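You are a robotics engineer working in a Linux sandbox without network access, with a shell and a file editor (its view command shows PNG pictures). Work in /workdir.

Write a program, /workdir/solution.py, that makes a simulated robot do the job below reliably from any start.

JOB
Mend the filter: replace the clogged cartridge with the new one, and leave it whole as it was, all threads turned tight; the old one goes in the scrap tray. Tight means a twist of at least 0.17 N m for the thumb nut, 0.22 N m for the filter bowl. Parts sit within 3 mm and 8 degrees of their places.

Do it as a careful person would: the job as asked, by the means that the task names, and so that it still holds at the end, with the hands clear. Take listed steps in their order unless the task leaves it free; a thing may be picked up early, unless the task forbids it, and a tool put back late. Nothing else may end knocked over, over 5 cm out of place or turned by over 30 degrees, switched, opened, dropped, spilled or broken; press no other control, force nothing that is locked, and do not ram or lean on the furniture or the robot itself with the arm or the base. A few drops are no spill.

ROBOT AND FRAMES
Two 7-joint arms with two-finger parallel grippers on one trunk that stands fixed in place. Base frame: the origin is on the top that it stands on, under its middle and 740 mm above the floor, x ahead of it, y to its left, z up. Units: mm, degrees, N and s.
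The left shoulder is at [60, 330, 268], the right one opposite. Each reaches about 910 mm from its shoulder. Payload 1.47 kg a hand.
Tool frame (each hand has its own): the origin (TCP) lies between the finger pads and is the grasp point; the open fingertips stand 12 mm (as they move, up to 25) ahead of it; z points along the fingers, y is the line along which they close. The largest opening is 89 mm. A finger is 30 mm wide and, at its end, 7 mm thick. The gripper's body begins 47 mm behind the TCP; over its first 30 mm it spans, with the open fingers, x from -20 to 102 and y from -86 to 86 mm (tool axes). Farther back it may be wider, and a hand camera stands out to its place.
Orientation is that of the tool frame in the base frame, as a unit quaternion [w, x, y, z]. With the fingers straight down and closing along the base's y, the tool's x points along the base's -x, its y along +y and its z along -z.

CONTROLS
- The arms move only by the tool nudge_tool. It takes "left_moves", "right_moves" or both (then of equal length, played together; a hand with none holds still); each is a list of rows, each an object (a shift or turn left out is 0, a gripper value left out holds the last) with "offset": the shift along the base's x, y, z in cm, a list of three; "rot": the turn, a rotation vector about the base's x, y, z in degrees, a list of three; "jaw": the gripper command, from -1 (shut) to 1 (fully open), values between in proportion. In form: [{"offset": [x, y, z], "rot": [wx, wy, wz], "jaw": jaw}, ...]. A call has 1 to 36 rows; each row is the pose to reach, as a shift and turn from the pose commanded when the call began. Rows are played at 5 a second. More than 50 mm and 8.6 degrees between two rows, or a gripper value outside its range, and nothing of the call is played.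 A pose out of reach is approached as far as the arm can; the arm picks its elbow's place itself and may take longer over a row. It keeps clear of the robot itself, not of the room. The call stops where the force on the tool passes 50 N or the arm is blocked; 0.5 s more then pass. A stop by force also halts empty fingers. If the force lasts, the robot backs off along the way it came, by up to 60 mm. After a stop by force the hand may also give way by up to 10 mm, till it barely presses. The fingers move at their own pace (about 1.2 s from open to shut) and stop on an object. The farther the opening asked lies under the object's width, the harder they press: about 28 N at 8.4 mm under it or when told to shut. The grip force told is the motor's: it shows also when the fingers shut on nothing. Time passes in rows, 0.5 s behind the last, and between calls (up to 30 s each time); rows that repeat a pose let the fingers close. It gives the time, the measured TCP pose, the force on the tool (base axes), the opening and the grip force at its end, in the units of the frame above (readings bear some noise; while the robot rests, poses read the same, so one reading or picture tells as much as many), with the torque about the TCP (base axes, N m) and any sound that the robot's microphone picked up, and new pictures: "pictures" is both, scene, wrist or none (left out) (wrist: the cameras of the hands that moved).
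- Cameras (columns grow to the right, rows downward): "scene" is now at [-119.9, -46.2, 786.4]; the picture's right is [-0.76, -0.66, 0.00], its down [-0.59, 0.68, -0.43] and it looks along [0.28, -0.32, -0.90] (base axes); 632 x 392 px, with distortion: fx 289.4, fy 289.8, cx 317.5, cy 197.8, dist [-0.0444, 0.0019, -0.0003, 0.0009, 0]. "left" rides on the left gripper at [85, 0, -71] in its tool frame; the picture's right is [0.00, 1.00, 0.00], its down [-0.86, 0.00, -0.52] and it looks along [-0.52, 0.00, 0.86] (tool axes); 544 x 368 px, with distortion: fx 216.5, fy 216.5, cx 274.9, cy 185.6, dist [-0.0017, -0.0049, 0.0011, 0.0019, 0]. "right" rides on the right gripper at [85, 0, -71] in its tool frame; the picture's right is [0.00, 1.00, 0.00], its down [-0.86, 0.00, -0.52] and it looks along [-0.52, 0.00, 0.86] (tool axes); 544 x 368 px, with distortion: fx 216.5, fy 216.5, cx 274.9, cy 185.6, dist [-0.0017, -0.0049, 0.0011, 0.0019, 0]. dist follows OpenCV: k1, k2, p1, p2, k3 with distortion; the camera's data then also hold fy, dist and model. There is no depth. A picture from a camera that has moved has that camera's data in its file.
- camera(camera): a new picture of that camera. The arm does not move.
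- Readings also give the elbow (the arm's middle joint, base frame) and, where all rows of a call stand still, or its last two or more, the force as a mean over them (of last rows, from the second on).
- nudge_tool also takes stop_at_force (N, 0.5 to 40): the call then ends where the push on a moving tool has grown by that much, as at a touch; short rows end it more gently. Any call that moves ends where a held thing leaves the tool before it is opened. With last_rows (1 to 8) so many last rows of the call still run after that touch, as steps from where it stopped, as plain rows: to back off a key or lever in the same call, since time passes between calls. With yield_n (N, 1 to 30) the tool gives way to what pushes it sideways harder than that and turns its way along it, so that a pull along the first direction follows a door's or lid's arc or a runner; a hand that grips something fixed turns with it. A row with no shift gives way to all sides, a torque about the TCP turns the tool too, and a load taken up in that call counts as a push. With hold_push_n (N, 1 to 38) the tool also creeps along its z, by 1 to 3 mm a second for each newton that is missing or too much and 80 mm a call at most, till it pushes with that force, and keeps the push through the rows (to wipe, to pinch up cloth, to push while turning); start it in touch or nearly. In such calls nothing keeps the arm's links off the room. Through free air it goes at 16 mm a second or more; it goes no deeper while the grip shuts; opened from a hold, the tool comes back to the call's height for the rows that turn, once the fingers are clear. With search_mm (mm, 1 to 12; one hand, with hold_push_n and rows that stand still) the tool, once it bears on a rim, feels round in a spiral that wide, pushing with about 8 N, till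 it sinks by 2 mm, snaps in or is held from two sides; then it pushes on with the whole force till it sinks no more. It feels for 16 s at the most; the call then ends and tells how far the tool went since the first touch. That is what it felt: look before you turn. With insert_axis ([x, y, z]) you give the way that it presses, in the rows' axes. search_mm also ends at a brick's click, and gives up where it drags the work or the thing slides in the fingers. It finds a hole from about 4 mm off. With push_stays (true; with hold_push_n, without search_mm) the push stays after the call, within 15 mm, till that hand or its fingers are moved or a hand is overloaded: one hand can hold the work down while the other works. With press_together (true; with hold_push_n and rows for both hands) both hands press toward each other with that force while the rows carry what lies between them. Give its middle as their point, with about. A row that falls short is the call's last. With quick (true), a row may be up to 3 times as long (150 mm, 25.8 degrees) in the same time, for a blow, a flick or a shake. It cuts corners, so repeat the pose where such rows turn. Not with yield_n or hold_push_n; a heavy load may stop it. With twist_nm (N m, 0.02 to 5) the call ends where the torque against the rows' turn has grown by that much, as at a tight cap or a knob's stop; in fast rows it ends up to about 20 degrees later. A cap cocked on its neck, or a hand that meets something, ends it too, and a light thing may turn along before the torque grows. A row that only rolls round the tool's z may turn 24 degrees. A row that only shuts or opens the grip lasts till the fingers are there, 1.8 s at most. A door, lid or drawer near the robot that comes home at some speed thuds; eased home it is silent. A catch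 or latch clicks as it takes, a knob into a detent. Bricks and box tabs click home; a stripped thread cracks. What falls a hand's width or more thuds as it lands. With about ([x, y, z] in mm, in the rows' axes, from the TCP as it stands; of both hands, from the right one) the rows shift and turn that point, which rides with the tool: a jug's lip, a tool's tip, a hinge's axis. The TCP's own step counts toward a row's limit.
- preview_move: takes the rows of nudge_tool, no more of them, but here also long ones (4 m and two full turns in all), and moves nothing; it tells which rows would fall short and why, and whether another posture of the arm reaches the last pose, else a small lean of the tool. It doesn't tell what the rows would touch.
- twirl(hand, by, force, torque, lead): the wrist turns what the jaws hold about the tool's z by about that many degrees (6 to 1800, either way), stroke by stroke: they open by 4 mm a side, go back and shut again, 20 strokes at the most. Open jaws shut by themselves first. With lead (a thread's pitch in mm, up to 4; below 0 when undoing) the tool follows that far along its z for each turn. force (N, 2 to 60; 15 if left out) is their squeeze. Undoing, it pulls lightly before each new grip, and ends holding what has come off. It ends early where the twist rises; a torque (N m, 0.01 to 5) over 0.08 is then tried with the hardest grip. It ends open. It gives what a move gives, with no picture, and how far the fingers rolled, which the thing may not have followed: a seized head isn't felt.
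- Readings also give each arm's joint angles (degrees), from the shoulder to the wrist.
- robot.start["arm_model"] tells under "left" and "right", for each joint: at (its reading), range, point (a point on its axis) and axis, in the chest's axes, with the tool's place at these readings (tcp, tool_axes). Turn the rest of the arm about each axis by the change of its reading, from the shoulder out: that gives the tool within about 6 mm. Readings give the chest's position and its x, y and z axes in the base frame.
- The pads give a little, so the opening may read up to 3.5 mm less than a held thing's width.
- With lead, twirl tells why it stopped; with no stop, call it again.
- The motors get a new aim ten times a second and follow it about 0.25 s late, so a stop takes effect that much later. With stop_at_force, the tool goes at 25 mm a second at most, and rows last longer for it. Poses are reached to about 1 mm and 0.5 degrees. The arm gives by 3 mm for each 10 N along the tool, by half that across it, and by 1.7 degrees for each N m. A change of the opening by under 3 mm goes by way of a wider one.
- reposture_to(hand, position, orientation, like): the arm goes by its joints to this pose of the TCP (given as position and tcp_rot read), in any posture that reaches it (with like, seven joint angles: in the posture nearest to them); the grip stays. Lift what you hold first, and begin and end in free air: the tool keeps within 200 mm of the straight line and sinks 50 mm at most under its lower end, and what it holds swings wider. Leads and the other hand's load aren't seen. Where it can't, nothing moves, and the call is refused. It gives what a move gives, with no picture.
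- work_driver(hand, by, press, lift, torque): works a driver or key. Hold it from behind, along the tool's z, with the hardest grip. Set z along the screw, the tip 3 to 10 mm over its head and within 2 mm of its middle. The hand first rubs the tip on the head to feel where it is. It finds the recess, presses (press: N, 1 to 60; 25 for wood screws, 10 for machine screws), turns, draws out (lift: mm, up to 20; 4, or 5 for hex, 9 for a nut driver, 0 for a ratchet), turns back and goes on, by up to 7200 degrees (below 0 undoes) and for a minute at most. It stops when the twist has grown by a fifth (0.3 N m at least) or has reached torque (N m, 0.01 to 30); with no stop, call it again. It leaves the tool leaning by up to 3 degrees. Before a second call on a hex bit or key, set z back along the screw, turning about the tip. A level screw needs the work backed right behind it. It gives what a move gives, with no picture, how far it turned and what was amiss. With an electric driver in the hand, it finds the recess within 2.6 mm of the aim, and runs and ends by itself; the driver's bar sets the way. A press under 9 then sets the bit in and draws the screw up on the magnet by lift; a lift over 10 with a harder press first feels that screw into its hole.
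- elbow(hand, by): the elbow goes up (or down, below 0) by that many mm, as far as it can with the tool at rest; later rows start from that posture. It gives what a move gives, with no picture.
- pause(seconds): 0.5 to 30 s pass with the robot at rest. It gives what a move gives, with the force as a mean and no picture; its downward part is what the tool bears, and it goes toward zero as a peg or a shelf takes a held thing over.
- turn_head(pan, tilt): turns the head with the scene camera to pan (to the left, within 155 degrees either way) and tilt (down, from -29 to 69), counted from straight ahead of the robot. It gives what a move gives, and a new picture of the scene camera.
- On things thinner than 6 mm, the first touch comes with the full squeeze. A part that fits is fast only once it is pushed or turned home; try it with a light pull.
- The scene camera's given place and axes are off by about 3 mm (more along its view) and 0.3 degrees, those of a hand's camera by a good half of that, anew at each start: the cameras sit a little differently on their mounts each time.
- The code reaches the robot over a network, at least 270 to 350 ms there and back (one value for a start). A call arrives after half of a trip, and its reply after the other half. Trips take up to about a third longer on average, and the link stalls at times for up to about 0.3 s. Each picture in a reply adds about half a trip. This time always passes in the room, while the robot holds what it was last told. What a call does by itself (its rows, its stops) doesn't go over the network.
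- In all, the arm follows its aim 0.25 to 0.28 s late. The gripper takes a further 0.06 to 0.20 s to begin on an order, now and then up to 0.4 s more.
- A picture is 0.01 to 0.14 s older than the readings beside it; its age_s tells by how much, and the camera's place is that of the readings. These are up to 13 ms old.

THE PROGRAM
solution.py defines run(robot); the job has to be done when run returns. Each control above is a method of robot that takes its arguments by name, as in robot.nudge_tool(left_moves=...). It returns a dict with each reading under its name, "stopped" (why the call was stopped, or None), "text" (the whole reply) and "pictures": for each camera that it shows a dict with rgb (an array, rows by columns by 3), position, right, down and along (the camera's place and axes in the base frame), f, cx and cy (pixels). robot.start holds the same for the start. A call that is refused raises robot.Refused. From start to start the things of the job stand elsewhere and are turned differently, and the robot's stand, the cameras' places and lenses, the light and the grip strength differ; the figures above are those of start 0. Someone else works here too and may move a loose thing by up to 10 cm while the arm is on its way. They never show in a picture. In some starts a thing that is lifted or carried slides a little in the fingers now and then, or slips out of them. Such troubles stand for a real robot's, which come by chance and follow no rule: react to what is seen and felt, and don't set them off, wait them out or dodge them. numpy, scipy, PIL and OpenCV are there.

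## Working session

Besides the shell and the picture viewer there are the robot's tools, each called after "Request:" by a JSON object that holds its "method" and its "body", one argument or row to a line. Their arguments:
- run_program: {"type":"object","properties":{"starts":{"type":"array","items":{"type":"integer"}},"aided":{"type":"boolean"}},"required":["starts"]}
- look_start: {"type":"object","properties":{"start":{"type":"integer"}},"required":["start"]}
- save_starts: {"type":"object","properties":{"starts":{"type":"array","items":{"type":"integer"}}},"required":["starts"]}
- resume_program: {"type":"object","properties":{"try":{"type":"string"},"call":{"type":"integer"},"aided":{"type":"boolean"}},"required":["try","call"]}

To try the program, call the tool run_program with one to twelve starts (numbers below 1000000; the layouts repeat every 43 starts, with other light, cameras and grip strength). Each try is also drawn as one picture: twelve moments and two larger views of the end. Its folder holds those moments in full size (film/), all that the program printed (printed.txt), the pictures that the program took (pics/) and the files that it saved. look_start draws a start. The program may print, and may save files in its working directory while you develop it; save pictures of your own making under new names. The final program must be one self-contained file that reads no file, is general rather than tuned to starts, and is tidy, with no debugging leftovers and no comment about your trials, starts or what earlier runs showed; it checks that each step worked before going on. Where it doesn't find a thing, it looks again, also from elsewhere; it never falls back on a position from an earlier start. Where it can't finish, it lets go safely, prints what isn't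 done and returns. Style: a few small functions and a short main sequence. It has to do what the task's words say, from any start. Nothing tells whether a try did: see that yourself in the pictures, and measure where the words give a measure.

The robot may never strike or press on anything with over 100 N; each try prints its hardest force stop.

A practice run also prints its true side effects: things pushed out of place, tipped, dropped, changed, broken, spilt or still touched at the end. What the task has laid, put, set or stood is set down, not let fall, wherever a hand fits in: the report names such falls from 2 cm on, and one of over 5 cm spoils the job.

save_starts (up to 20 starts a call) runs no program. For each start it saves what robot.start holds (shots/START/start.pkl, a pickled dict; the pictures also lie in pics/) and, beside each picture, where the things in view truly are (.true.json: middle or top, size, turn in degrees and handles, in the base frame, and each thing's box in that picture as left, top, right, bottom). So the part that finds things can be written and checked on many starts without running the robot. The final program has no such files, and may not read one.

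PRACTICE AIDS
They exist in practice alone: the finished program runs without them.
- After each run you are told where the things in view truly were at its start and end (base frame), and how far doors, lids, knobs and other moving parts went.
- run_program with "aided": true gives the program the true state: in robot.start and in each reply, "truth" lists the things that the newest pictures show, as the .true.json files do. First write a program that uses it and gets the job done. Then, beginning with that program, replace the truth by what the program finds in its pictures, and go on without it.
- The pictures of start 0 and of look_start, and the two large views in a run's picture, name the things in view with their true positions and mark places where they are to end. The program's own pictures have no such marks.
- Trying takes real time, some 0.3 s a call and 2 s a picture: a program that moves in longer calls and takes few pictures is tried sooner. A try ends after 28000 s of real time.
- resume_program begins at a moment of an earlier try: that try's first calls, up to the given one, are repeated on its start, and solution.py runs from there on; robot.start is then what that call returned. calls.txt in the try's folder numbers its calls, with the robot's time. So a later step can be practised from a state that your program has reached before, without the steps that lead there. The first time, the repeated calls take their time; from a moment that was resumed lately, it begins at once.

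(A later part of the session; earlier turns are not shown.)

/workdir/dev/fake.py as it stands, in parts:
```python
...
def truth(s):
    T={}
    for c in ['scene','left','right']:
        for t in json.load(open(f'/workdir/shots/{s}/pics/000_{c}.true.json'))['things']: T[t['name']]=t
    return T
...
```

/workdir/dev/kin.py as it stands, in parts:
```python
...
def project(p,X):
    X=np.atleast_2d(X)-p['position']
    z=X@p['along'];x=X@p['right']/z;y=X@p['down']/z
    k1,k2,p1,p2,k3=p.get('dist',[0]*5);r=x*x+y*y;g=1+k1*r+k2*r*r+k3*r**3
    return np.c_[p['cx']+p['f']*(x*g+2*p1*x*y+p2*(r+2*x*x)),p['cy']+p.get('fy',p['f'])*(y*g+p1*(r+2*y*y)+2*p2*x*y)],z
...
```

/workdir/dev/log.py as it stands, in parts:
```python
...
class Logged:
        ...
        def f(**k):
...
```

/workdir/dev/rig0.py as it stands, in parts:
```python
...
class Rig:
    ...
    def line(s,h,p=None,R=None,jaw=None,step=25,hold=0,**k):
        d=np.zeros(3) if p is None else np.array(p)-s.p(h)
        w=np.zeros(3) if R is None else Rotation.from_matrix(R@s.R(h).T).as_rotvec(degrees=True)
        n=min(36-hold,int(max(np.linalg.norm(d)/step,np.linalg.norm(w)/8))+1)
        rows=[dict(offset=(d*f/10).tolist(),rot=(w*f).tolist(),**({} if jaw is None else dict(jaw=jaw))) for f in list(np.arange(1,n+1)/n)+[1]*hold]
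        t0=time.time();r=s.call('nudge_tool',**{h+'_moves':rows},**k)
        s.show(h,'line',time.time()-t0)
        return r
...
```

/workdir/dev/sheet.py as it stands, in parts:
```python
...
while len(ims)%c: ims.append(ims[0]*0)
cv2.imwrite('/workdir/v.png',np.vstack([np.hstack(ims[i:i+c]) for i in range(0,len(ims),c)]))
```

```bash
cd /workdir && cut -c1-330 runs/015_start0/log.txt | sed -e "s/('clogg[^)]*)//; s/('seal[^)]*)//; s/('new c[^)]*)//; s/picture<//" | grep -v "^right_\|^chest\|<screw.*Tz.* 0.[0-9] q\|grip<s\|move<series\|repose" | cut -c1-230
```

```text
4 t831 l roll<series [  -0.1 -169.9  169.6] yaw-124 tilt0 F [-0.4  0.4  0.1] Tz -0.09 w 24.6 27.7 q   {'twist_nm': 0.15} STOP 3 (left hand): the torque grew by the amount asked; the comm  [190.0, -30.0]
5 camera left series [, , ('thumb', [0.0, -170.0, 149.0], -179.0, 0), ('filte', [154.0, -200.0, 59.0], -123.0, 0), ]
9 t839 l roll<series [  -0.1 -169.9  169.4] yaw-127 tilt0 F [-0.1  0.6 -0.2] Tz -0.17 w 25.0 27.8 q   {'twist_nm': 0.2} STOP 5 (left hand): the torque grew by the amount asked; the comm  [180.0, -40.0]
10 camera left series [, , ('thumb', [0.0, -170.0, 149.0], 174.0, 0), ('filte', [154.0, -200.0, 59.0], -123.0, 0), ]
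14 t846 l roll<series [  -0.3 -170.   169.3] yaw-126 tilt0 F [0.1 0.7 0.3] Tz -0.15 w 24.6 27.6 q   {'twist_nm': 0.25} STOP 4 (left hand): the torque grew by the amount asked; the comm  [180.0, -40.0]
15 camera left series [, , ('thumb', [0.0, -170.0, 149.0], 169.0, 0), ('filte', [154.0, -200.0, 59.0], -123.0, 0), ]
19 t854 l roll<series [  -0.2 -170.   169.1] yaw-127 tilt0 F [-0.7 -0.3 -0.1] Tz -0.02 w 24.4 27.5 q   {'twist_nm': 0.3} STOP 5 (left hand): the torque grew by the amount asked; the comm  [180.0, -40.0]
20 camera left series [, , ('thumb', [0.0, -170.0, 149.0], 162.0, 0), ('filte', [154.0, -200.0, 59.0], -123.0, 0), ]
24 t869 l roll<series [  -0.6 -169.9  168.7] yaw-180 tilt0 F [-0.5  2.1  1.5] Tz 0.2 w 25.1 28.6 q   {'twist_nm': 0.35}   [130.0, -90.0]
25 camera left series [, , ('thumb', [0.0, -170.0, 149.0], 156.0, 0), ('filte', [154.0, -200.0, 59.0], -123.0, 0), ]
29 t880 l roll<series [   0.3 -169.5  169.3] yaw-132 tilt0 F [-0.1 -0.2 -0.2] Tz -0.1 w 24.4 28.2 q   {'twist_nm': 0.4} STOP 8 (left hand): the torque grew by the amount asked; the comm  [180.0, -40.0]
30 camera left series [, , ('thumb', [0.0, -170.0, 149.0], 155.0, 0), ('filte', [154.0, -200.0, 59.0], -123.0, 0), ]
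34 t895 l roll<series [  -0.7 -170.   169. ] yaw-180 tilt0 F [-0.2 -0.1 -0.4] Tz 0.13 w 24.7 27.7 q   {'twist_nm': 0.5}   [130.0, -90.0]
35 camera left series [, , ('thumb', [0.0, -170.0, 149.0], 154.0, 0), ('filte', [154.0, -200.0, 59.0], -123.0, 0), ]
36 t897 l grip [  -0.2 -170.   168.8] yaw-180 tilt0 F [-0.4  0.1  0.2] Tz 0.0 w 38.7 0.1 q      [130.0, -90.0]
37 t899 l slide<move [  -0.  -170.4  229.7] yaw-180 tilt0 F [ 0.1 -0.1  0. ] Tz 0.04 w 38.7 0.1 q      [130.0, -250.0]
38 camera left picture [, , ('thumb', [0.0, -170.0, 149.0], 154.0, 0), ('filte', [154.0, -200.0, 59.0], -123.0, 0), ]
39 t902 l grip<pick [  -0.  -170.3  229.5] yaw-180 tilt0 F [-0.1 -0.2  0.1] Tz -0.01 w 81.1 0.0 q      [130.0, -250.0]
44 camera left pick [, , ('thumb', [0.0, -170.0, 149.0], 154.0, 0), ('filte', [154.0, -200.0, 59.0], -123.0, 0), ]
45 t913 l slide<move<pick [ 153.7 -200.2   95.3] yaw-80 tilt0 F [ 0.1 -0.2  0.2] Tz 0.02 w 81.1 0.0 q   {'stop_at_force': 6}   [20.0, -200.0]
46 t916 l grip<pick [ 153.8 -200.4   95.3] yaw-80 tilt0 F [-0.1  0.1  0. ] Tz 0.0 w 56.6 27.5 q      [20.0, -200.0]
47 t918 l slide<move<pick [ 154.5 -199.5  164.5] yaw-80 tilt0 F [ 0.1 -0.1 -0.9] Tz 0.0 w 56.6 27.3 q      [10.0, -180.0]
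48 camera left pick [, , ('thumb', [0.0, -170.0, 149.0], 154.0, 0), ('filte', [154.0, -200.0, 129.0], -124.0, 1), ]
plan filter bowl 75 26.678653905739495 [ 61.    6.5  37.8 104.4  -4.2  70.4 -80. ]
51 t924 l roll [   0.3 -170.3  266.1] yaw-105 tilt0 F [ 0.7 -1.  -0.7] Tz 0.01 w 56.6 27.2 q      [170.0, -180.0]
52 t926 l slide<move [   1.2 -170.   265. ] yaw-105 tilt0 F [ 0.1  0.2 -0.6] Tz -0.01 w 56.6 27.3 q      [170.0, -180.0]
53 camera left picture [, , ('thumb', [0.0, -170.0, 149.0], 154.0, 0), ('filte', [1.0, -170.0, 229.0], -149.0, 0), ]
54 t931 l slide [   1.7 -169.   167.3] yaw-105 tilt0 F [ 0.2  0.  -1. ] Tz 0.02 w 56.6 27.2 q   {'stop_at_force': 4}   [200.0, -20.0]
55 camera left picture [, , ('thumb', [0.0, -170.0, 149.0], 154.0, 0), ('filte', [2.0, -169.0, 131.0], -149.0, 0), ]
56 t935 l slide [  -0.1 -170.2  155.2] yaw-105 tilt0 F [-0.8  0.1 -0.4] Tz 0.03 w 56.6 27.7 q   {'stop_at_force': 3} STOP 14 (left hand): the force on the tool changed by as much as   [200.0, -20.0]
57 camera left picture [, , ('thumb', [0.0, -170.0, 149.0], 154.0, 0), ('filte', [0.0, -170.0, 118.0], -149.0, 0), ]
58 t938 l roll [   0.  -170.   153.8] yaw105 tilt0 F [1.2 4.6 3.2] Tz 0.04 w 56.6 27.3 q   {'hold_push_n': 4, 'twist_nm': 0.15}   [50.0, -170.0]
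59 camera left picture [, , ('thumb', [0.0, -170.0, 149.0], 154.0, 0), ('filte', [0.0, -170.0, 117.0], 61.0, 0), ]
60 t941 l grip [  -0.1 -169.9  153.8] yaw105 tilt0 F [ 0.3 -0.1  0.1] Tz -0.01 w 71.1 0.0 q      [50.0, -170.0]
61 t943 l roll [   0.6 -170.7  153.1] yaw-105 tilt0 F [ 0.  -0.5  0.7] Tz -0.02 w 71.1 0.0 q      [200.0, -20.0]
64 t950 l roll<screw [   0.2 -169.9  152.6] yaw105 tilt0 F [ 0.5  0.8 -0.4] Tz 0.0 w 56.5 26.7 q   {'twist_nm': 0.08}   [50.0, -170.0]
65 camera left screw [, , ('thumb', [0.0, -170.0, 149.0], 154.0, 0), ('filte', [0.0, -170.0, 116.0], -89.0, 0), ]
66 t952 l screw [   0.2 -170.   152.6] yaw105 tilt0 F [0.1 0.1 0. ] Tz 0.0 w 70.8 0.0 q      [50.0, -170.0]
70 t961 l roll<screw [   0.  -169.9  151.1] yaw105 tilt0 F [-0.2 -0.6  0.4] Tz -0.01 w 56.8 27.3 q   {'twist_nm': 0.08}   [50.0, -170.0]
71 camera left screw [, , ('thumb', [0.0, -170.0, 149.0], 154.0, 0), ('filte', [0.0, -170.0, 114.0], 121.0, 0), ]
72 t963 l screw [   0.1 -169.9  151.1] yaw105 tilt0 F [-0.4 -0.2 -0.1] Tz 0.01 w 70.7 0.1 q      [50.0, -170.0]
76 t973 l roll<screw [   0.1 -170.4  150.1] yaw105 tilt0 F [ 0.3 -2.4  0.7] Tz 0.03 w 56.9 27.4 q   {'twist_nm': 0.08}   [50.0, -330.0]
77 camera left screw [, , ('thumb', [0.0, -170.0, 149.0], 154.0, 0), ('filte', [0.0, -170.0, 113.0], -29.0, 0), ]
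78 t975 l screw [  -0.5 -169.4  149.8] yaw105 tilt0 F [ 0.2 -0.7 -0.2] Tz -0.02 w 71.5 0.0 q      [50.0, -330.0]
82 t984 l roll<screw [   0.2 -170.2  148.5] yaw105 tilt0 F [ 0.3 -1.5  0.1] Tz -0.06 w 56.4 27.2 q   {'twist_nm': 0.08}   [50.0, -180.0]
83 camera left screw [, , ('thumb', [0.0, -170.0, 149.0], 154.0, 0), ('filte', [0.0, -170.0, 112.0], -179.0, 0), ]
84 t987 l screw [   0.3 -170.2  149.3] yaw105 tilt0 F [-0.1 -0.2 -1. ] Tz 0.02 w 71.0 0.0 q      [50.0, -190.0]
88 t996 l roll<screw [  -0.2 -170.2  147.5] yaw104 tilt0 F [-0.1  2.5  1.6] Tz 0.07 w 56.3 27.0 q   {'twist_nm': 0.08}   [50.0, -330.0]
89 camera left screw [, , ('thumb', [0.0, -170.0, 149.0], 154.0, 0), ('filte', [0.0, -170.0, 111.0], 30.0, 0), ]
90 t998 l screw [  -0.8 -170.9  147.6] yaw105 tilt0 F [0.3 0.7 0.2] Tz 0.0 w 70.4 0.1 q      [50.0, -330.0]
94 t1007 l roll<screw [  -0.1 -169.3  146.3] yaw104 tilt0 F [-0.2  4.6  3.9] Tz 0.05 w 57.0 27.5 q   {'twist_nm': 0.08}   [50.0, -330.0]
95 camera left screw [, , ('thumb', [0.0, -170.0, 149.0], 154.0, 0), ('filte', [0.0, -170.0, 109.0], -120.0, 0), ]
96 t1010 l screw [  -0.1 -169.3  146.3] yaw104 tilt0 F [0.  0.2 0.4] Tz -0.01 w 71.2 0.1 q      [50.0, -330.0]
100 t1016 l roll<screw [   0.1 -169.5  146.2] yaw-115 tilt0 F [ 0.8 -0.5  0.9] Tz -0.2 w 56.5 27.8 q   {'twist_nm': 0.08} STOP 2 (left hand): the torque grew by the amount asked; the comm  [190.0, -190.0]
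101 camera left screw [, , ('thumb', [0.0, -170.0, 149.0], 154.0, 0), ('filte', [0.0, -170.0, 109.0], -130.0, 0), ]
105 t1023 l roll<series [   0.4 -169.4  146. ] yaw-123 tilt0 F [0.3 0.  0.3] Tz -0.22 w 56.1 27.5 q   {'twist_nm': 0.2} STOP 3 (left hand): the torque grew by the amount asked; the comm  [190.0, -200.0]
106 camera left series [, , ('thumb', [0.0, -170.0, 149.0], 154.0, 0), ('filte', [0.0, -170.0, 109.0], -133.0, 0), ]
110 t1031 l roll<series [   0.4 -169.7  146.7] yaw-126 tilt0 F [0.5 0.5 0.6] Tz -0.11 w 56.0 27.1 q   {'twist_nm': 0.3} STOP 4 (left hand): the torque grew by the amount asked; the comm  [180.0, -200.0]
111 camera left series [, , ('thumb', [0.0, -170.0, 149.0], 154.0, 0), ('filte', [0.0, -170.0, 109.0], -139.0, 0), ]
115 t1039 l roll<series [   0.5 -169.8  146.5] yaw-128 tilt0 F [ 1.4 -0.1  0. ] Tz -0.21 w 56.6 27.2 q   {'twist_nm': 0.4} STOP 5 (left hand): the torque grew by the amount asked; the comm  [180.0, -200.0]
116 camera left series [, , ('thumb', [0.0, -170.0, 149.0], 154.0, 0), ('filte', [0.0, -170.0, 109.0], -146.0, 0), ]
120 t1046 l roll<series [   0.5 -169.7  146.4] yaw-124 tilt0 F [ 0.1 -0.7 -0.3] Tz 0.08 w 56.7 27.5 q   {'twist_nm': 0.5} STOP 4 (left hand): the torque grew by the amount asked; the comm  [180.0, -200.0]
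121 camera left series [, , ('thumb', [0.0, -170.0, 149.0], 154.0, 0), ('filte', [0.0, -170.0, 109.0], -150.0, 0), ]
125 t1053 l roll<series [   0.3 -169.8  146.3] yaw-121 tilt0 F [ 1.  -0.6  0. ] Tz -0.22 w 56.3 27.6 q   {'twist_nm': 0.6} STOP 3 (left hand): the torque grew by the amount asked; the comm  [190.0, -190.0]
126 camera left series [, , ('thumb', [0.0, -170.0, 149.0], 154.0, 0), ('filte', [0.0, -170.0, 109.0], -150.0, 0), ]
130 t1060 l roll<series [   0.3 -169.7  146.3] yaw-122 tilt0 F [ 0.9 -0.4  0.4] Tz -0.22 w 56.5 27.4 q   {'twist_nm': 0.8} STOP 3 (left hand): the torque grew by the amount asked; the comm  [190.0, -200.0]
131 camera left series [, , ('thumb', [0.0, -170.0, 149.0], 154.0, 0), ('filte', [0.0, -170.0, 109.0], -150.0, 0), ]
135 t1070 l roll<series [   1.2 -169.   146.8] yaw-141 tilt0 F [ 3.1 -0.7 -0.3] Tz -0.3 w 56.3 26.6 q   {'twist_nm': 1.0} STOP 13 (left hand): the torque grew by the amount asked; the com  [170.0, -220.0]
136 camera left series [, , ('thumb', [0.0, -170.0, 149.0], 154.0, 0), ('filte', [0.0, -170.0, 109.0], -150.0, 0), ]
140 t1085 l roll<series [   3.  -169.9  147.4] yaw-179 tilt0 F [ 3.6 -1.2  0.5] Tz 0.4 w 56.9 27.2 q   {'twist_nm': 1.2}   [130.0, -250.0]
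141 camera left series [, , ('thumb', [0.0, -170.0, 149.0], 154.0, 0), ('filte', [0.0, -170.0, 109.0], -150.0, 0), ]
142 t1087 l grip [   1.5 -168.5  146.2] yaw-180 tilt0 F [ 0.7 -0.6  0.1] Tz -0.01 w 74.7 0.0 q      [130.0, -250.0]
143 t1090 l slide<move [   1.  -170.1  232.2] yaw-180 tilt0 F [-0.2  0.2 -0. ] Tz 0.02 w 74.7 0.0 q      [130.0, -250.0]
144 t1091 l slide<move [   0.1 -169.1  229.1] yaw-180 tilt0 F [-0.1 -0.3 -0.2] Tz -0.03 w 74.7 0.0 q      [130.0, -250.0]
145 camera left picture [, , ('thumb', [0.0, -170.0, 149.0], 154.0, 0), ('filte', [0.0, -170.0, 109.0], -150.0, 0), ]
cpu 1.8
```

```bash
cd /workdir && cat > dev/pk.py <<'EOF'
import sys,cv2,numpy as np,pickle
# pk.py cols scale pkl-files...  (sheet of logged pictures)
def sheet(ims,c,names=None,k=1,out='/workdir/v.png'):
    L=[]
    for i,im in enumerate(ims):
        if im.ndim==2: im=np.dstack([im]*3)
        im=cv2.resize(np.ascontiguousarray(im[...,::-1]).astype(np.uint8),(int(ims[0].shape[1]*k),int(ims[0].shape[0]*k)),interpolation=cv2.INTER_AREA if k<1 else cv2.INTER_CUBIC)
        if names: cv2.putText(im,names[i],(3,14),0,.5,(0,0,255),1)
        L.append(im)
    while len(L)%c: L.append(L[0]*0)
    cv2.imwrite(out,np.vstack([np.hstack(L[i:i+c]) for i in range(0,len(L),c)]))
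if __name__=='__main__':
    fs=sys.argv[3:]
    sheet([pickle.load(open(f,'rb'))['pic']['rgb'] for f in fs],int(sys.argv[1]),[f.replace('runs/','')[:-4] for f in fs],float(sys.argv[2]))
EOF
ls runs/011_start1/*.pkl; python3 dev/pk.py 4 0.9 runs/011_start{1,3,8,15}/p*.pkl
```

```text
runs/011_start1/p003l.pkl
runs/011_start1/p006r.pkl
runs/011_start1/p008r.pkl
runs/011_start1/p011l.pkl
```

View /workdir/v.png

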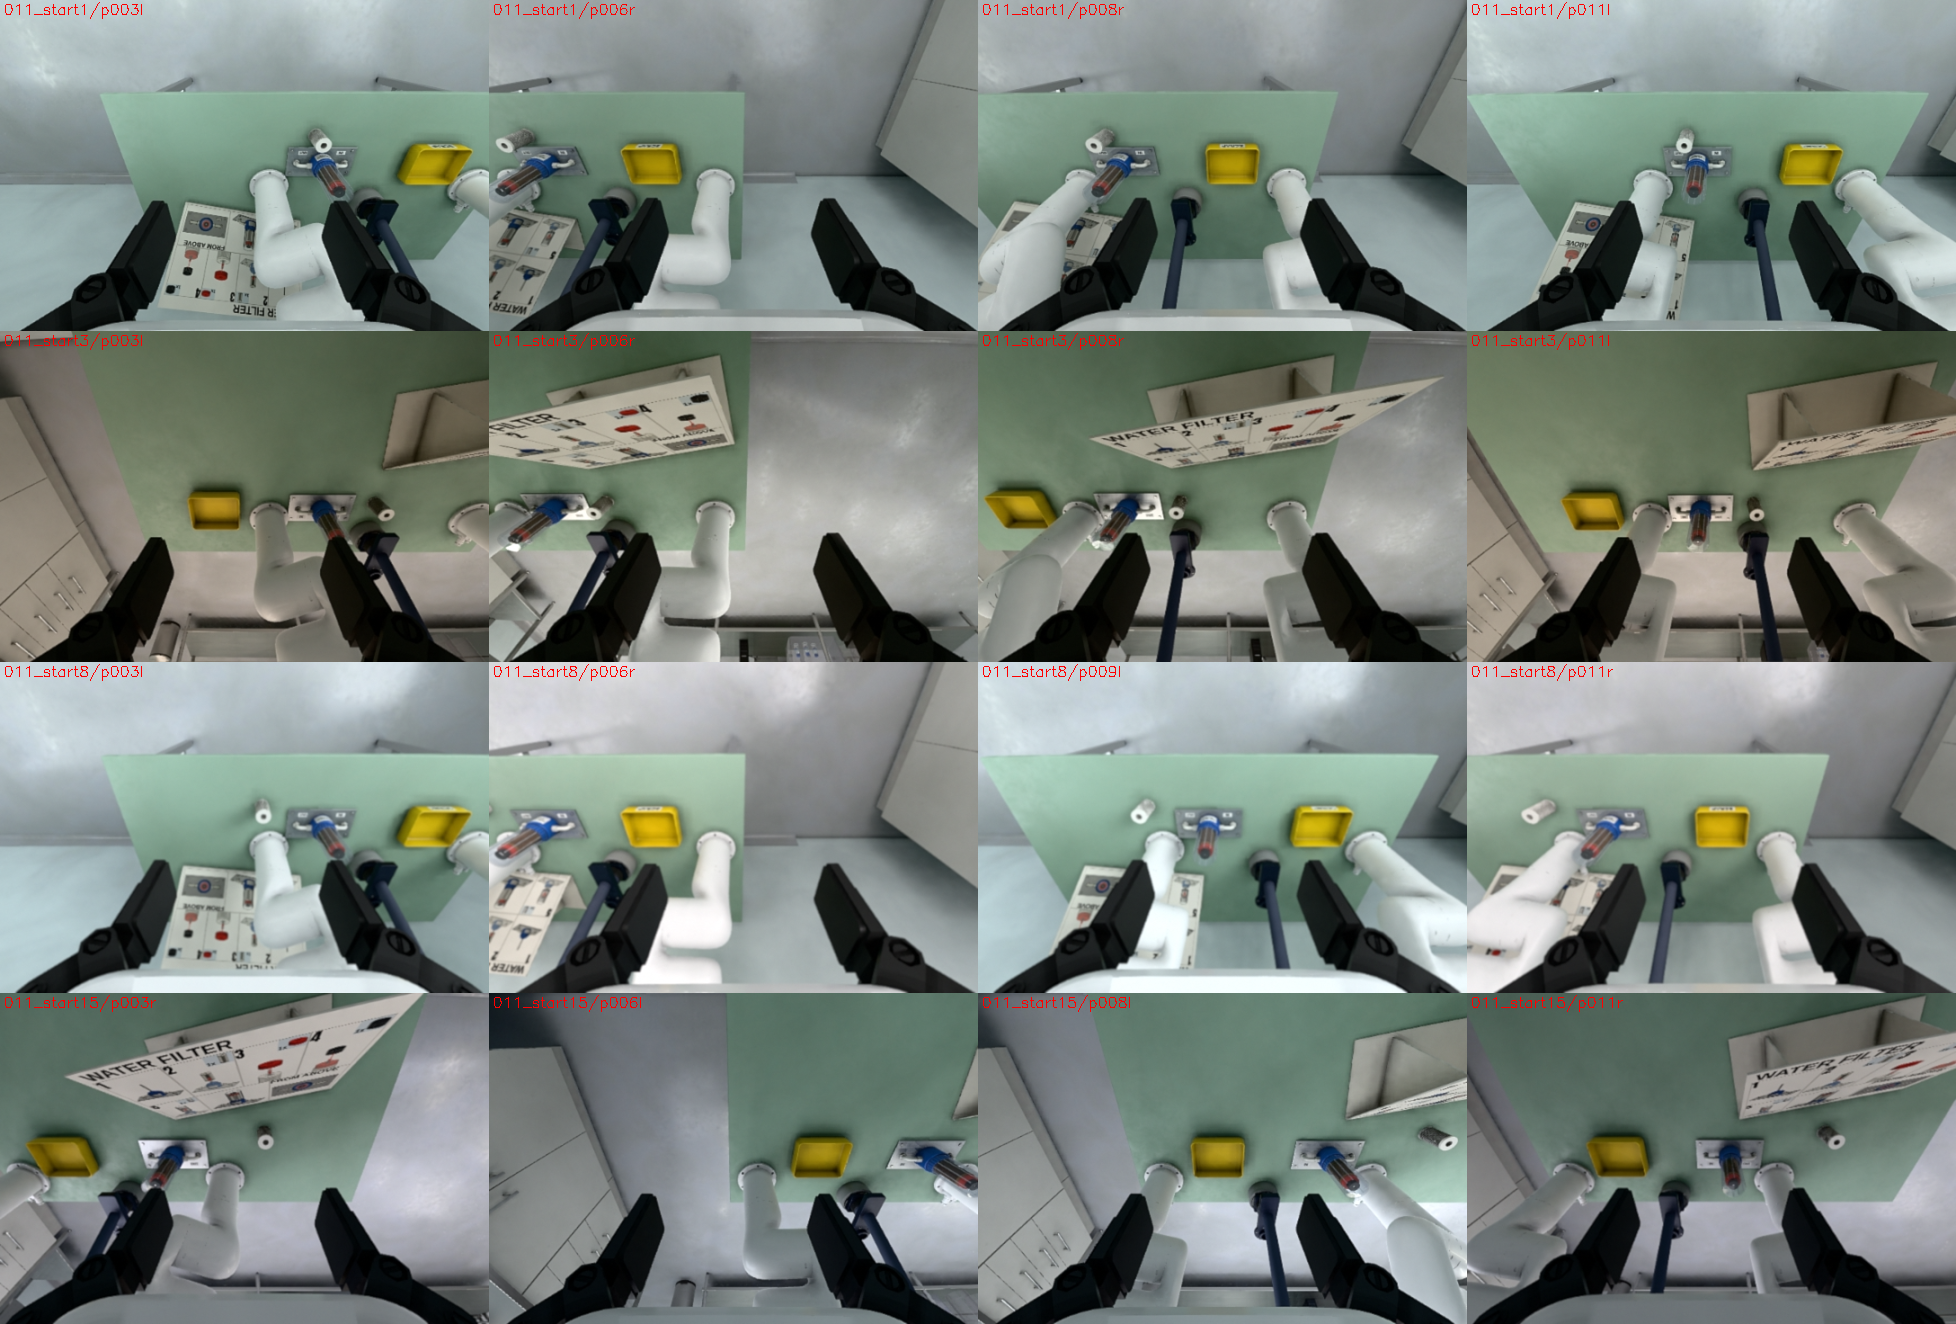

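```bash
cd /workdir && ls runs/013_start0/*.pkl runs/015_start0/*.pkl | tr '\n' ' '; python3 dev/pk.py 3 1.15 runs/013_start0/p{006,032,055,042,066}l.pkl runs/015_start0/p{044,038,053}l.pkl runs/012_start0/p012l.pkl
```

```text
runs/013_start0/p006l.pkl runs/013_start0/p010l.pkl runs/013_start0/p014l.pkl runs/013_start0/p016l.pkl runs/013_start0/p018l.pkl runs/013_start0/p020l.pkl runs/013_start0/p022l.pkl runs/013_start0/p025l.pkl runs/013_start0/p032l.pkl runs/013_start0/p036l.pkl runs/013_start0/p042l.pkl runs/013_start0/p044l.pkl runs/013_start0/p046l.pkl runs/013_start0/p048l.pkl runs/013_start0/p050l.pkl runs/013_start0/p055l.pkl runs/013_start0/p059l.pkl runs/013_start0/p066l.pkl runs/013_start0/p068l.pkl runs/013_start0/p070l.pkl runs/013_start0/p072l.pkl runs/013_start0/p076l.pkl runs/013_start0/p078l.pkl runs/013_start0/p082l.pkl runs/013_start0/p084l.pkl runs/015_start0/p005l.pkl runs/015_start0/p010l.pkl runs/015_start0/p015l.pkl runs/015_start0/p020l.pkl runs/015_start0/p025l.pkl runs/015_start0/p030l.pkl runs/015_start0/p035l.pkl runs/015_start0/p038l.pkl runs/015_start0/p044l.pkl runs/015_start0/p048l.pkl runs/015_start0/p053l.pkl runs/015_start0/p055l.pkl runs/015_start0/p057l.pkl runs/015_start0/p059l.pkl runs/015_start0/p065l.pkl runs/015_start0/p071l.pkl runs/015_start0/p077l.pkl runs/015_start0/p083l.pkl runs/015_start0/p089l.pkl runs/015_start0/p095l.pkl runs/015_start0/p101l.pkl runs/015_start0/p106l.pkl runs/015_start0/p111l.pkl runs/015_start0/p116l.pkl runs/015_start0/p121l.pkl runs/015_start0/p126l.pkl runs/015_start0/p131l.pkl runs/015_start0/p136l.pkl runs/015_start0/p141l.pkl runs/015_start0/p145l.pkl 
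```

View /workdir/v.png

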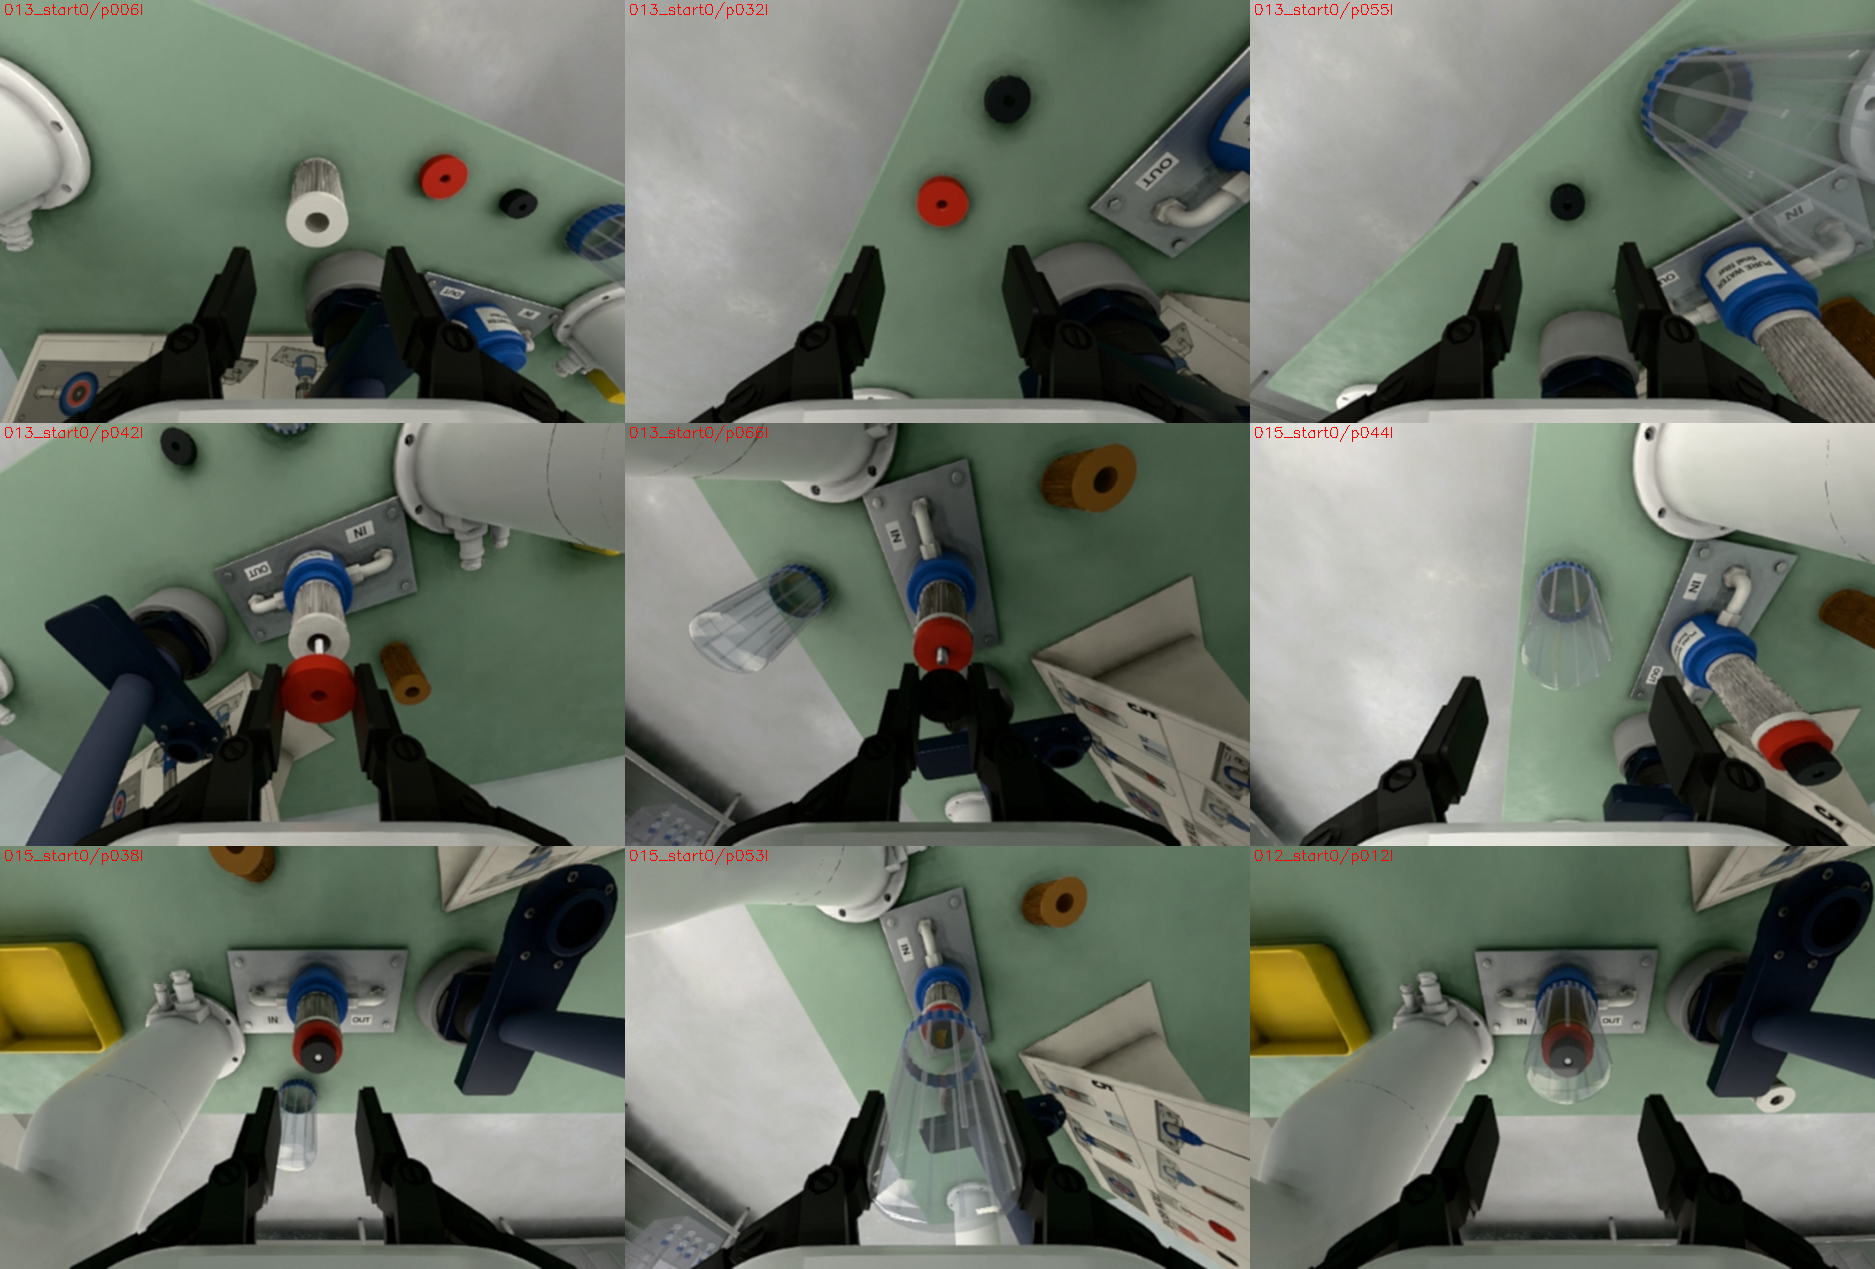

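```bash
cd /workdir && cat > /tmp/c.py <<'EOF'
import sys; sys.path.insert(0,'/workdir/dev')
from pk import *; from kin import *
ims=[]
for f in ['runs/011_start3/p006r.pkl','runs/011_start3/p011l.pkl','runs/011_start1/p003l.pkl','runs/011_start5/'+sorted(x for x in __import__('os').listdir('runs/011_start5') if x.endswith('pkl'))[2]]:
    d=pickle.load(open(f,'rb')); p=d['pic']; t=d['known'].get('leaflet'); print(f,t)
    im=cv2.resize(p['rgb'],None,fx=2,fy=2,interpolation=cv2.INTER_CUBIC)
    if t:
        R=Rz(np.radians(t['yaw'])); c=np.array(t['centre'])*[1,1,0]
        P=np.array([[x,y,z] for x in(-210,210) for y in (-96.5,96.5) for z in (0,265)])
        uv,_=project(p,P@R.T+c); uv=(uv*2+.5).astype(int)
        for i in range(8):
            for j in range(i):
                if bin(i^j).count('1')==1: cv2.line(im,tuple(uv[i].tolist()),tuple(uv[j].tolist()),(255,0,255) if P[i,1]>0 and P[j,1]>0 else (0,0,255),1)
    ims.append(im)
sheet(ims,2,k=.85)
EOF
python3 /tmp/c.py
```

```text
runs/011_start3/p006r.pkl {'name': 'leaflet', 'centre': [360.0, -172.0, 133.0], 'size': [420.0, 193.0, 265.0], 'yaw': -81.0, 'tilt': 0, 'foot_top_z': [0.0, 265.0]}
runs/011_start3/p011l.pkl {'name': 'leaflet', 'centre': [360.0, -172.0, 133.0], 'size': [420.0, 193.0, 265.0], 'yaw': -81.0, 'tilt': 0, 'foot_top_z': [0.0, 265.0]}
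runs/011_start1/p003l.pkl None
runs/011_start5/p008l.pkl {'name': 'leaflet', 'centre': [186.0, -9.0, 133.0], 'size': [420.0, 193.0, 265.0], 'yaw': 88.0, 'tilt': 0, 'foot_top_z': [0.0, 265.0]}
```

View /workdir/v.png

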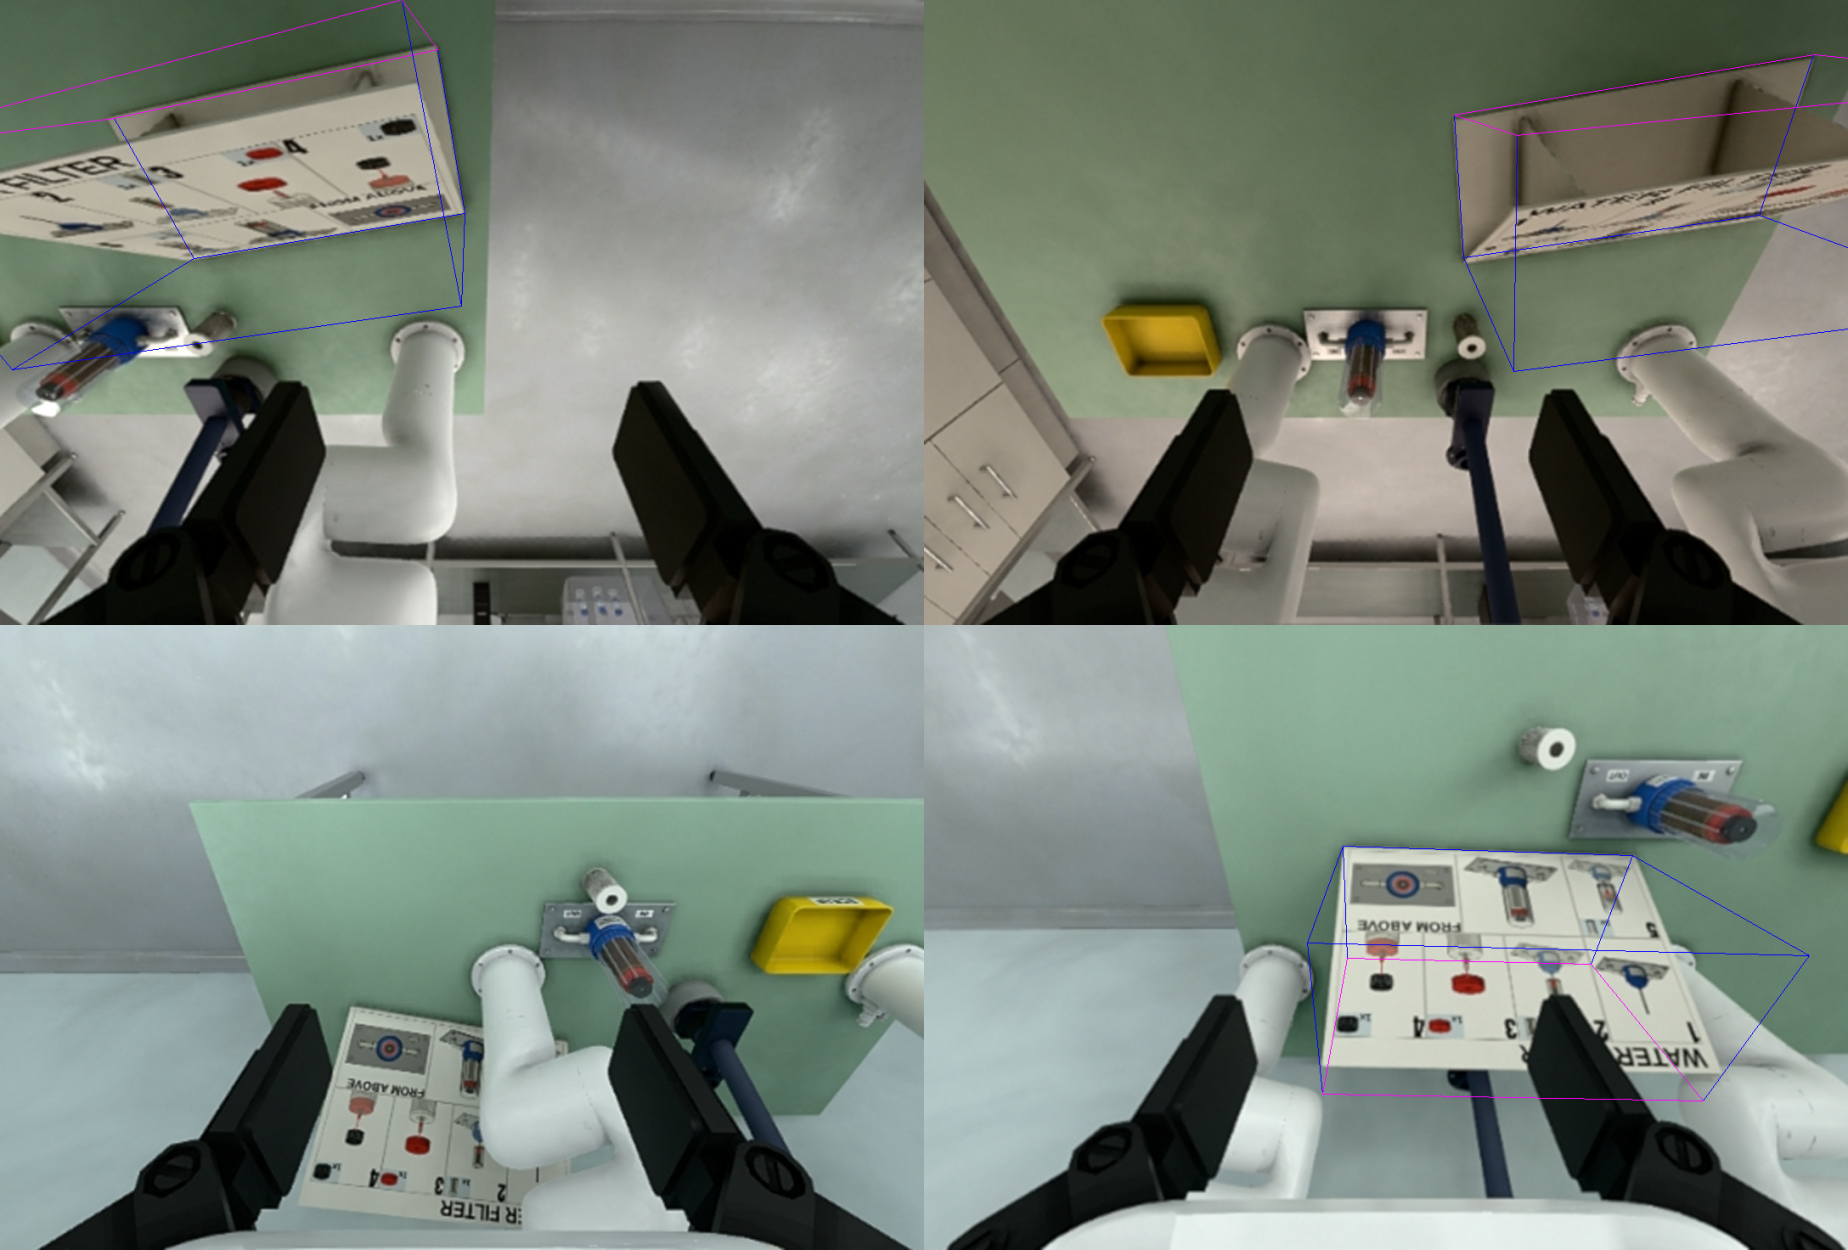

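```bash
cd /workdir && cat dev/e5.py && python3 - <<'EOF'
import pickle
d=pickle.load(open('runs/013_start0/p006l.pkl','rb'))
print({k:(v if k!='rgb' else (v.shape,v.dtype)) for k,v in d['pic'].items()})
import sys; sys.path.insert(0,'dev')
from fake import truth
for s in range(30):
    T=truth(s); print(s,[(k[:4],v.get('centre',v.get('top'))[:2],v['yaw']) for k,v in T.items() if k[:3] in('new','lea','scr','fil')])
EOF
```

```text
class Scene:
    def __init__(self, robot):
        self.readings = dict(robot.start); self.obstacles = {}; self.floor = 285
    def arm_balls(self, hand):
        return arm_balls(hand, self.readings[hand + "_joint angles"], finger_balls(self.readings[hand + "_gripper_width"]))[0]
def run(robot):
    scene = Scene(robot)
    arms = {h: Arm(robot, h, scene) for h in OTHER}
    for y in (400, 130):
        for h in sorted(arms, key=lambda h: -abs(arms[h].position[1])):
            a = arms[h]
            a.hover(np.array([360, -y, 450]) * MIRROR[h], [downward(0)])
            a.picture()
{'position': array([189.6, 108.6, 203.3]), 'right': array([ 3.425e-01, -9.395e-01, -4.000e-04]), 'down': array([-0.806 , -0.2941,  0.5136]), 'along': array([-0.4827, -0.1756, -0.8581]), 'f': 216.5, 'cx': 274.9, 'cy': 185.6, 'fy': 216.5, 'dist': array([-0.0017, -0.0049,  0.0011,  0.0019,  0.    ]), 'model': 'radial', 'age_s': 0.125, 'rgb': ((368, 544, 3), dtype('uint8'))}
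0 [('new ', [109.0, 79.0], 99.0), ('filt', [0.0, -170.0], 90.0), ('scra', [0.0, -500.0], 90.0)]
1 [('new ', [235.0, 207.0], 140.0), ('filt', [150.0, 180.0], 90.0), ('scra', [150.0, -150.0], 90.0)]
2 [('new ', [260.0, 313.0], -37.0), ('filt', [150.0, 180.0], 90.0), ('scra', [150.0, -150.0], 90.0)]
3 [('new ', [121.0, 7.0], -127.0), ('filt', [100.0, 170.0], -90.0), ('scra', [100.0, 500.0], -90.0), ('leaf', [360.0, -172.0], -81.0)]
4 [('new ', [110.0, 130.0], 69.0), ('filt', [0.0, -170.0], 90.0)]
5 [('new ', [416.0, -52.0], 163.0), ('filt', [350.0, -220.0], 90.0), ('scra', [350.0, -550.0], 90.0), ('leaf', [186.0, -9.0], 88.0)]
6 [('new ', [132.0, -82.0], -101.0), ('filt', [0.0, -170.0], 90.0), ('scra', [0.0, -500.0], 90.0)]
7 [('new ', [61.0, -75.0], 86.0), ('filt', [100.0, 170.0], -90.0), ('scra', [100.0, 500.0], -90.0), ('leaf', [336.0, -206.0], -80.0)]
8 [('new ', [210.0, 358.0], -82.0), ('filt', [150.0, 180.0], 90.0), ('scra', [150.0, -150.0], 90.0)]
9 [('new ', [77.0, -106.0], -66.0), ('filt', [0.0, -170.0], 90.0)]
10 [('new ', [174.0, -267.0], 126.0), ('filt', [100.0, -170.0], 90.0)]
11 [('new ', [100.0, -153.0], -53.0), ('filt', [0.0, -170.0], 90.0)]
12 [('new ', [207.0, -50.0], -54.0), ('filt', [150.0, -220.0], 90.0), ('scra', [150.0, -550.0], 90.0)]
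13 [('new ', [257.0, 234.0], -32.0), ('filt', [150.0, 180.0], 90.0), ('scra', [150.0, -150.0], 90.0)]
14 [('new ', [127.0, -7.0], 57.0), ('filt', [150.0, 220.0], -90.0), ('leaf', [416.0, -133.0], -96.0), ('scra', [150.0, 550.0], -90.0)]
15 [('new ', [224.0, -450.0], -77.0), ('filt', [150.0, -180.0], -90.0), ('scra', [150.0, 150.0], -90.0), ('leaf', [398.0, -390.0], -79.0)]
16 [('new ', [254.0, -229.0], -178.0), ('filt', [150.0, -180.0], -90.0), ('scra', [150.0, 150.0], -90.0), ('leaf', [427.0, -485.0], -81.0)]
17 [('new ', [109.0, -86.0], 27.0), ('filt', [100.0, 170.0], -90.0), ('scra', [100.0, 500.0], -90.0), ('leaf', [321.0, 6.0], -107.0)]
18 [('new ', [122.0, -12.0], 177.0), ('filt', [100.0, 170.0], -90.0), ('leaf', [392.0, -46.0], -76.0)]
19 [('new ', [220.0, -330.0], -151.0), ('filt', [150.0, -180.0], -90.0), ('leaf', [429.0, -394.0], -93.0), ('scra', [150.0, 150.0], -90.0)]
20 [('new ', [71.0, -102.0], 161.0), ('filt', [150.0, -180.0], -90.0), ('leaf', [410.0, -365.0], -102.0), ('scra', [150.0, 150.0], -90.0)]
21 [('new ', [218.0, -302.0], -95.0), ('filt', [150.0, -180.0], -90.0), ('scra', [150.0, 150.0], -90.0), ('leaf', [449.0, -373.0], -77.0)]
22 [('new ', [149.0, 42.0], 76.0), ('filt', [150.0, 180.0], 90.0), ('scra', [150.0, -150.0], 90.0)]
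23 [('new ', [110.0, 92.0], 147.0), ('filt', [150.0, 220.0], -90.0), ('leaf', [442.0, 45.0], -75.0)]
24 [('new ', [126.0, 69.0], -173.0), ('filt', [200.0, -220.0], 90.0), ('scra', [200.0, -550.0], 90.0)]
25 [('new ', [140.0, -151.0], -127.0), ('filt', [50.0, -170.0], 90.0), ('scra', [50.0, -500.0], 90.0)]
26 [('new ', [67.0, -128.0], 34.0), ('filt', [150.0, -180.0], -90.0), ('scra', [150.0, 150.0], -90.0), ('leaf', [421.0, -504.0], -89.0)]
27 [('new ', [48.0, 91.0], -1.0), ('filt', [0.0, -170.0], 90.0), ('scra', [0.0, -500.0], 90.0)]
28 [('new ', [119.0, -108.0], -162.0), ('filt', [0.0, -170.0], 90.0), ('scra', [0.0, -500.0], 90.0)]
29 [('new ', [155.0, 113.0], -86.0), ('filt', [0.0, -170.0], 90.0), ('scra', [0.0, -500.0], 90.0)]
```

```bash
cd /workdir && cat > /tmp/c.py <<'EOF'
import sys,glob; sys.path.insert(0,'/workdir/dev')
from pk import *; from kin import *
np.set_printoptions(precision=2,suppress=True,linewidth=200)
fs=[]
for s in (1,3,5,8,15,17): fs+=sorted(glob.glob(f'runs/011_start{s}/p*.pkl'))[2:]
fs+=['runs/013_start0/p006l.pkl','runs/013_start0/p032l.pkl']
def hsv(c): 
    h=cv2.cvtColor(np.float32(c).reshape(1,1,3)/255,cv2.COLOR_RGB2HSV)[0,0]; return '%3d %.2f %.2f'%tuple(h)
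for f in fs:
    d=pickle.load(open(f,'rb')); p=d['pic']; im=p['rgb'].astype(float); K=d['known']
    w=np.median(im[358:366,200:350].reshape(-1,3),0); g=w.mean()/w
    def at(X): 
        uv=project(p,np.array(X,float))[0].round().astype(int); uv=uv[(uv>=0).all(1)&(uv[:,0]<544)&(uv[:,1]<368)]
        return hsv(np.median(im[uv[:,1],uv[:,0]],0)*g) if len(uv) else '-'
    F=np.array(K['filter bowl']['centre'])*[1,1,0]; N=np.array(K['new cartridge']['centre'])*[1,1,0]; T=np.array(K['scrap tray'].get('top',K['scrap tray'].get('centre')))*[1,1,0]
    a=np.linspace(0,6.28,20); ring=np.c_[np.cos(a),np.sin(a),0*a]
    print(f[5:-4].ljust(18),w.astype(int),'| tab',at(F+[110,0,0]+ring*40),'| new',at(N+ring*14+[0,0,70]),'| side',at(N+ring*19+[0,0,25]),'| head',at(F+ring*25+[0,0,45]),'| pl',at(F+ring*17+[0,0,138]),'| tray',at(T+ring*40+[0,0,4]))
EOF
python3 /tmp/c.py
```

```text
011_start1/p008r   [191 198 197] | tab 132 0.15 0.54 | new  48 0.04 0.81 | side  55 0.04 0.55 | head 214 0.53 0.36 | pl   1 0.40 0.39 | tray  48 0.96 0.64
011_start1/p011l   [143 156 154] | tab 130 0.13 0.59 | new  21 0.05 0.86 | side  35 0.07 0.60 | head 222 0.56 0.43 | pl   1 0.38 0.37 | tray  47 0.96 0.69
011_start3/p008r   [115 119 113] | tab 116 0.14 0.44 | new  13 0.06 0.76 | side  62 0.22 0.22 | head 229 0.55 0.28 | pl   9 0.45 0.35 | tray  46 0.88 0.54
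011_start3/p011l   [121 118 109] | tab 117 0.15 0.43 | new  23 0.05 0.70 | side  58 0.36 0.17 | head 229 0.55 0.25 | pl   7 0.44 0.31 | tray  46 0.86 0.63
011_start5/p008l   [225 234 231] | tab 131 0.15 0.62 | new  50 0.04 0.89 | side  64 0.04 0.46 | head 225 0.46 0.35 | pl   1 0.44 0.40 | tray -
011_start5/p010r   [198 207 206] | tab 132 0.15 0.59 | new  46 0.03 0.83 | side  70 0.04 0.76 | head 219 0.36 0.45 | pl   4 0.42 0.34 | tray  48 0.92 0.63
011_start8/p009l   [246 255 255] | tab 139 0.16 0.72 | new  85 0.02 0.98 | side  88 0.03 0.77 | head 215 0.41 0.46 | pl   1 0.29 0.47 | tray  49 0.95 0.75
011_start8/p011r   [186 186 180] | tab 144 0.14 0.67 | new 318 0.01 0.89 | side 352 0.03 0.69 | head 217 0.60 0.51 | pl 358 0.42 0.53 | tray  48 0.96 0.74
011_start15/p008l  [135 147 150] | tab 124 0.13 0.51 | new  21 0.09 0.91 | side  24 0.09 0.28 | head 215 0.60 0.32 | pl 353 0.30 0.42 | tray  44 0.84 0.65
011_start15/p011r  [108 114 118] | tab 126 0.15 0.40 | new  38 0.08 0.55 | side  74 0.12 0.29 | head 223 0.53 0.22 | pl 355 0.19 0.31 | tray  44 0.87 0.55
011_start17/p008r  [ 97 111 115] | tab 123 0.12 0.39 | new   5 0.10 0.75 | side  78 0.09 0.24 | head 211 0.65 0.21 | pl 353 0.37 0.32 | tray  42 0.79 0.56
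011_start17/p011l  [110 124 129] | tab 122 0.14 0.39 | new  18 0.09 0.73 | side 112 0.16 0.20 | head 222 0.56 0.23 | pl 356 0.35 0.33 | tray  43 0.80 0.63
013_start0/p006l   [188 186 179] | tab - | new  51 0.04 0.73 | side  75 0.06 0.56 | head 163 0.10 0.43 | pl - | tray 136 0.07 0.42
013_start0/p032l   [169 169 162] | tab 122 0.16 0.40 | new - | side - | head - | pl - | tray -
```

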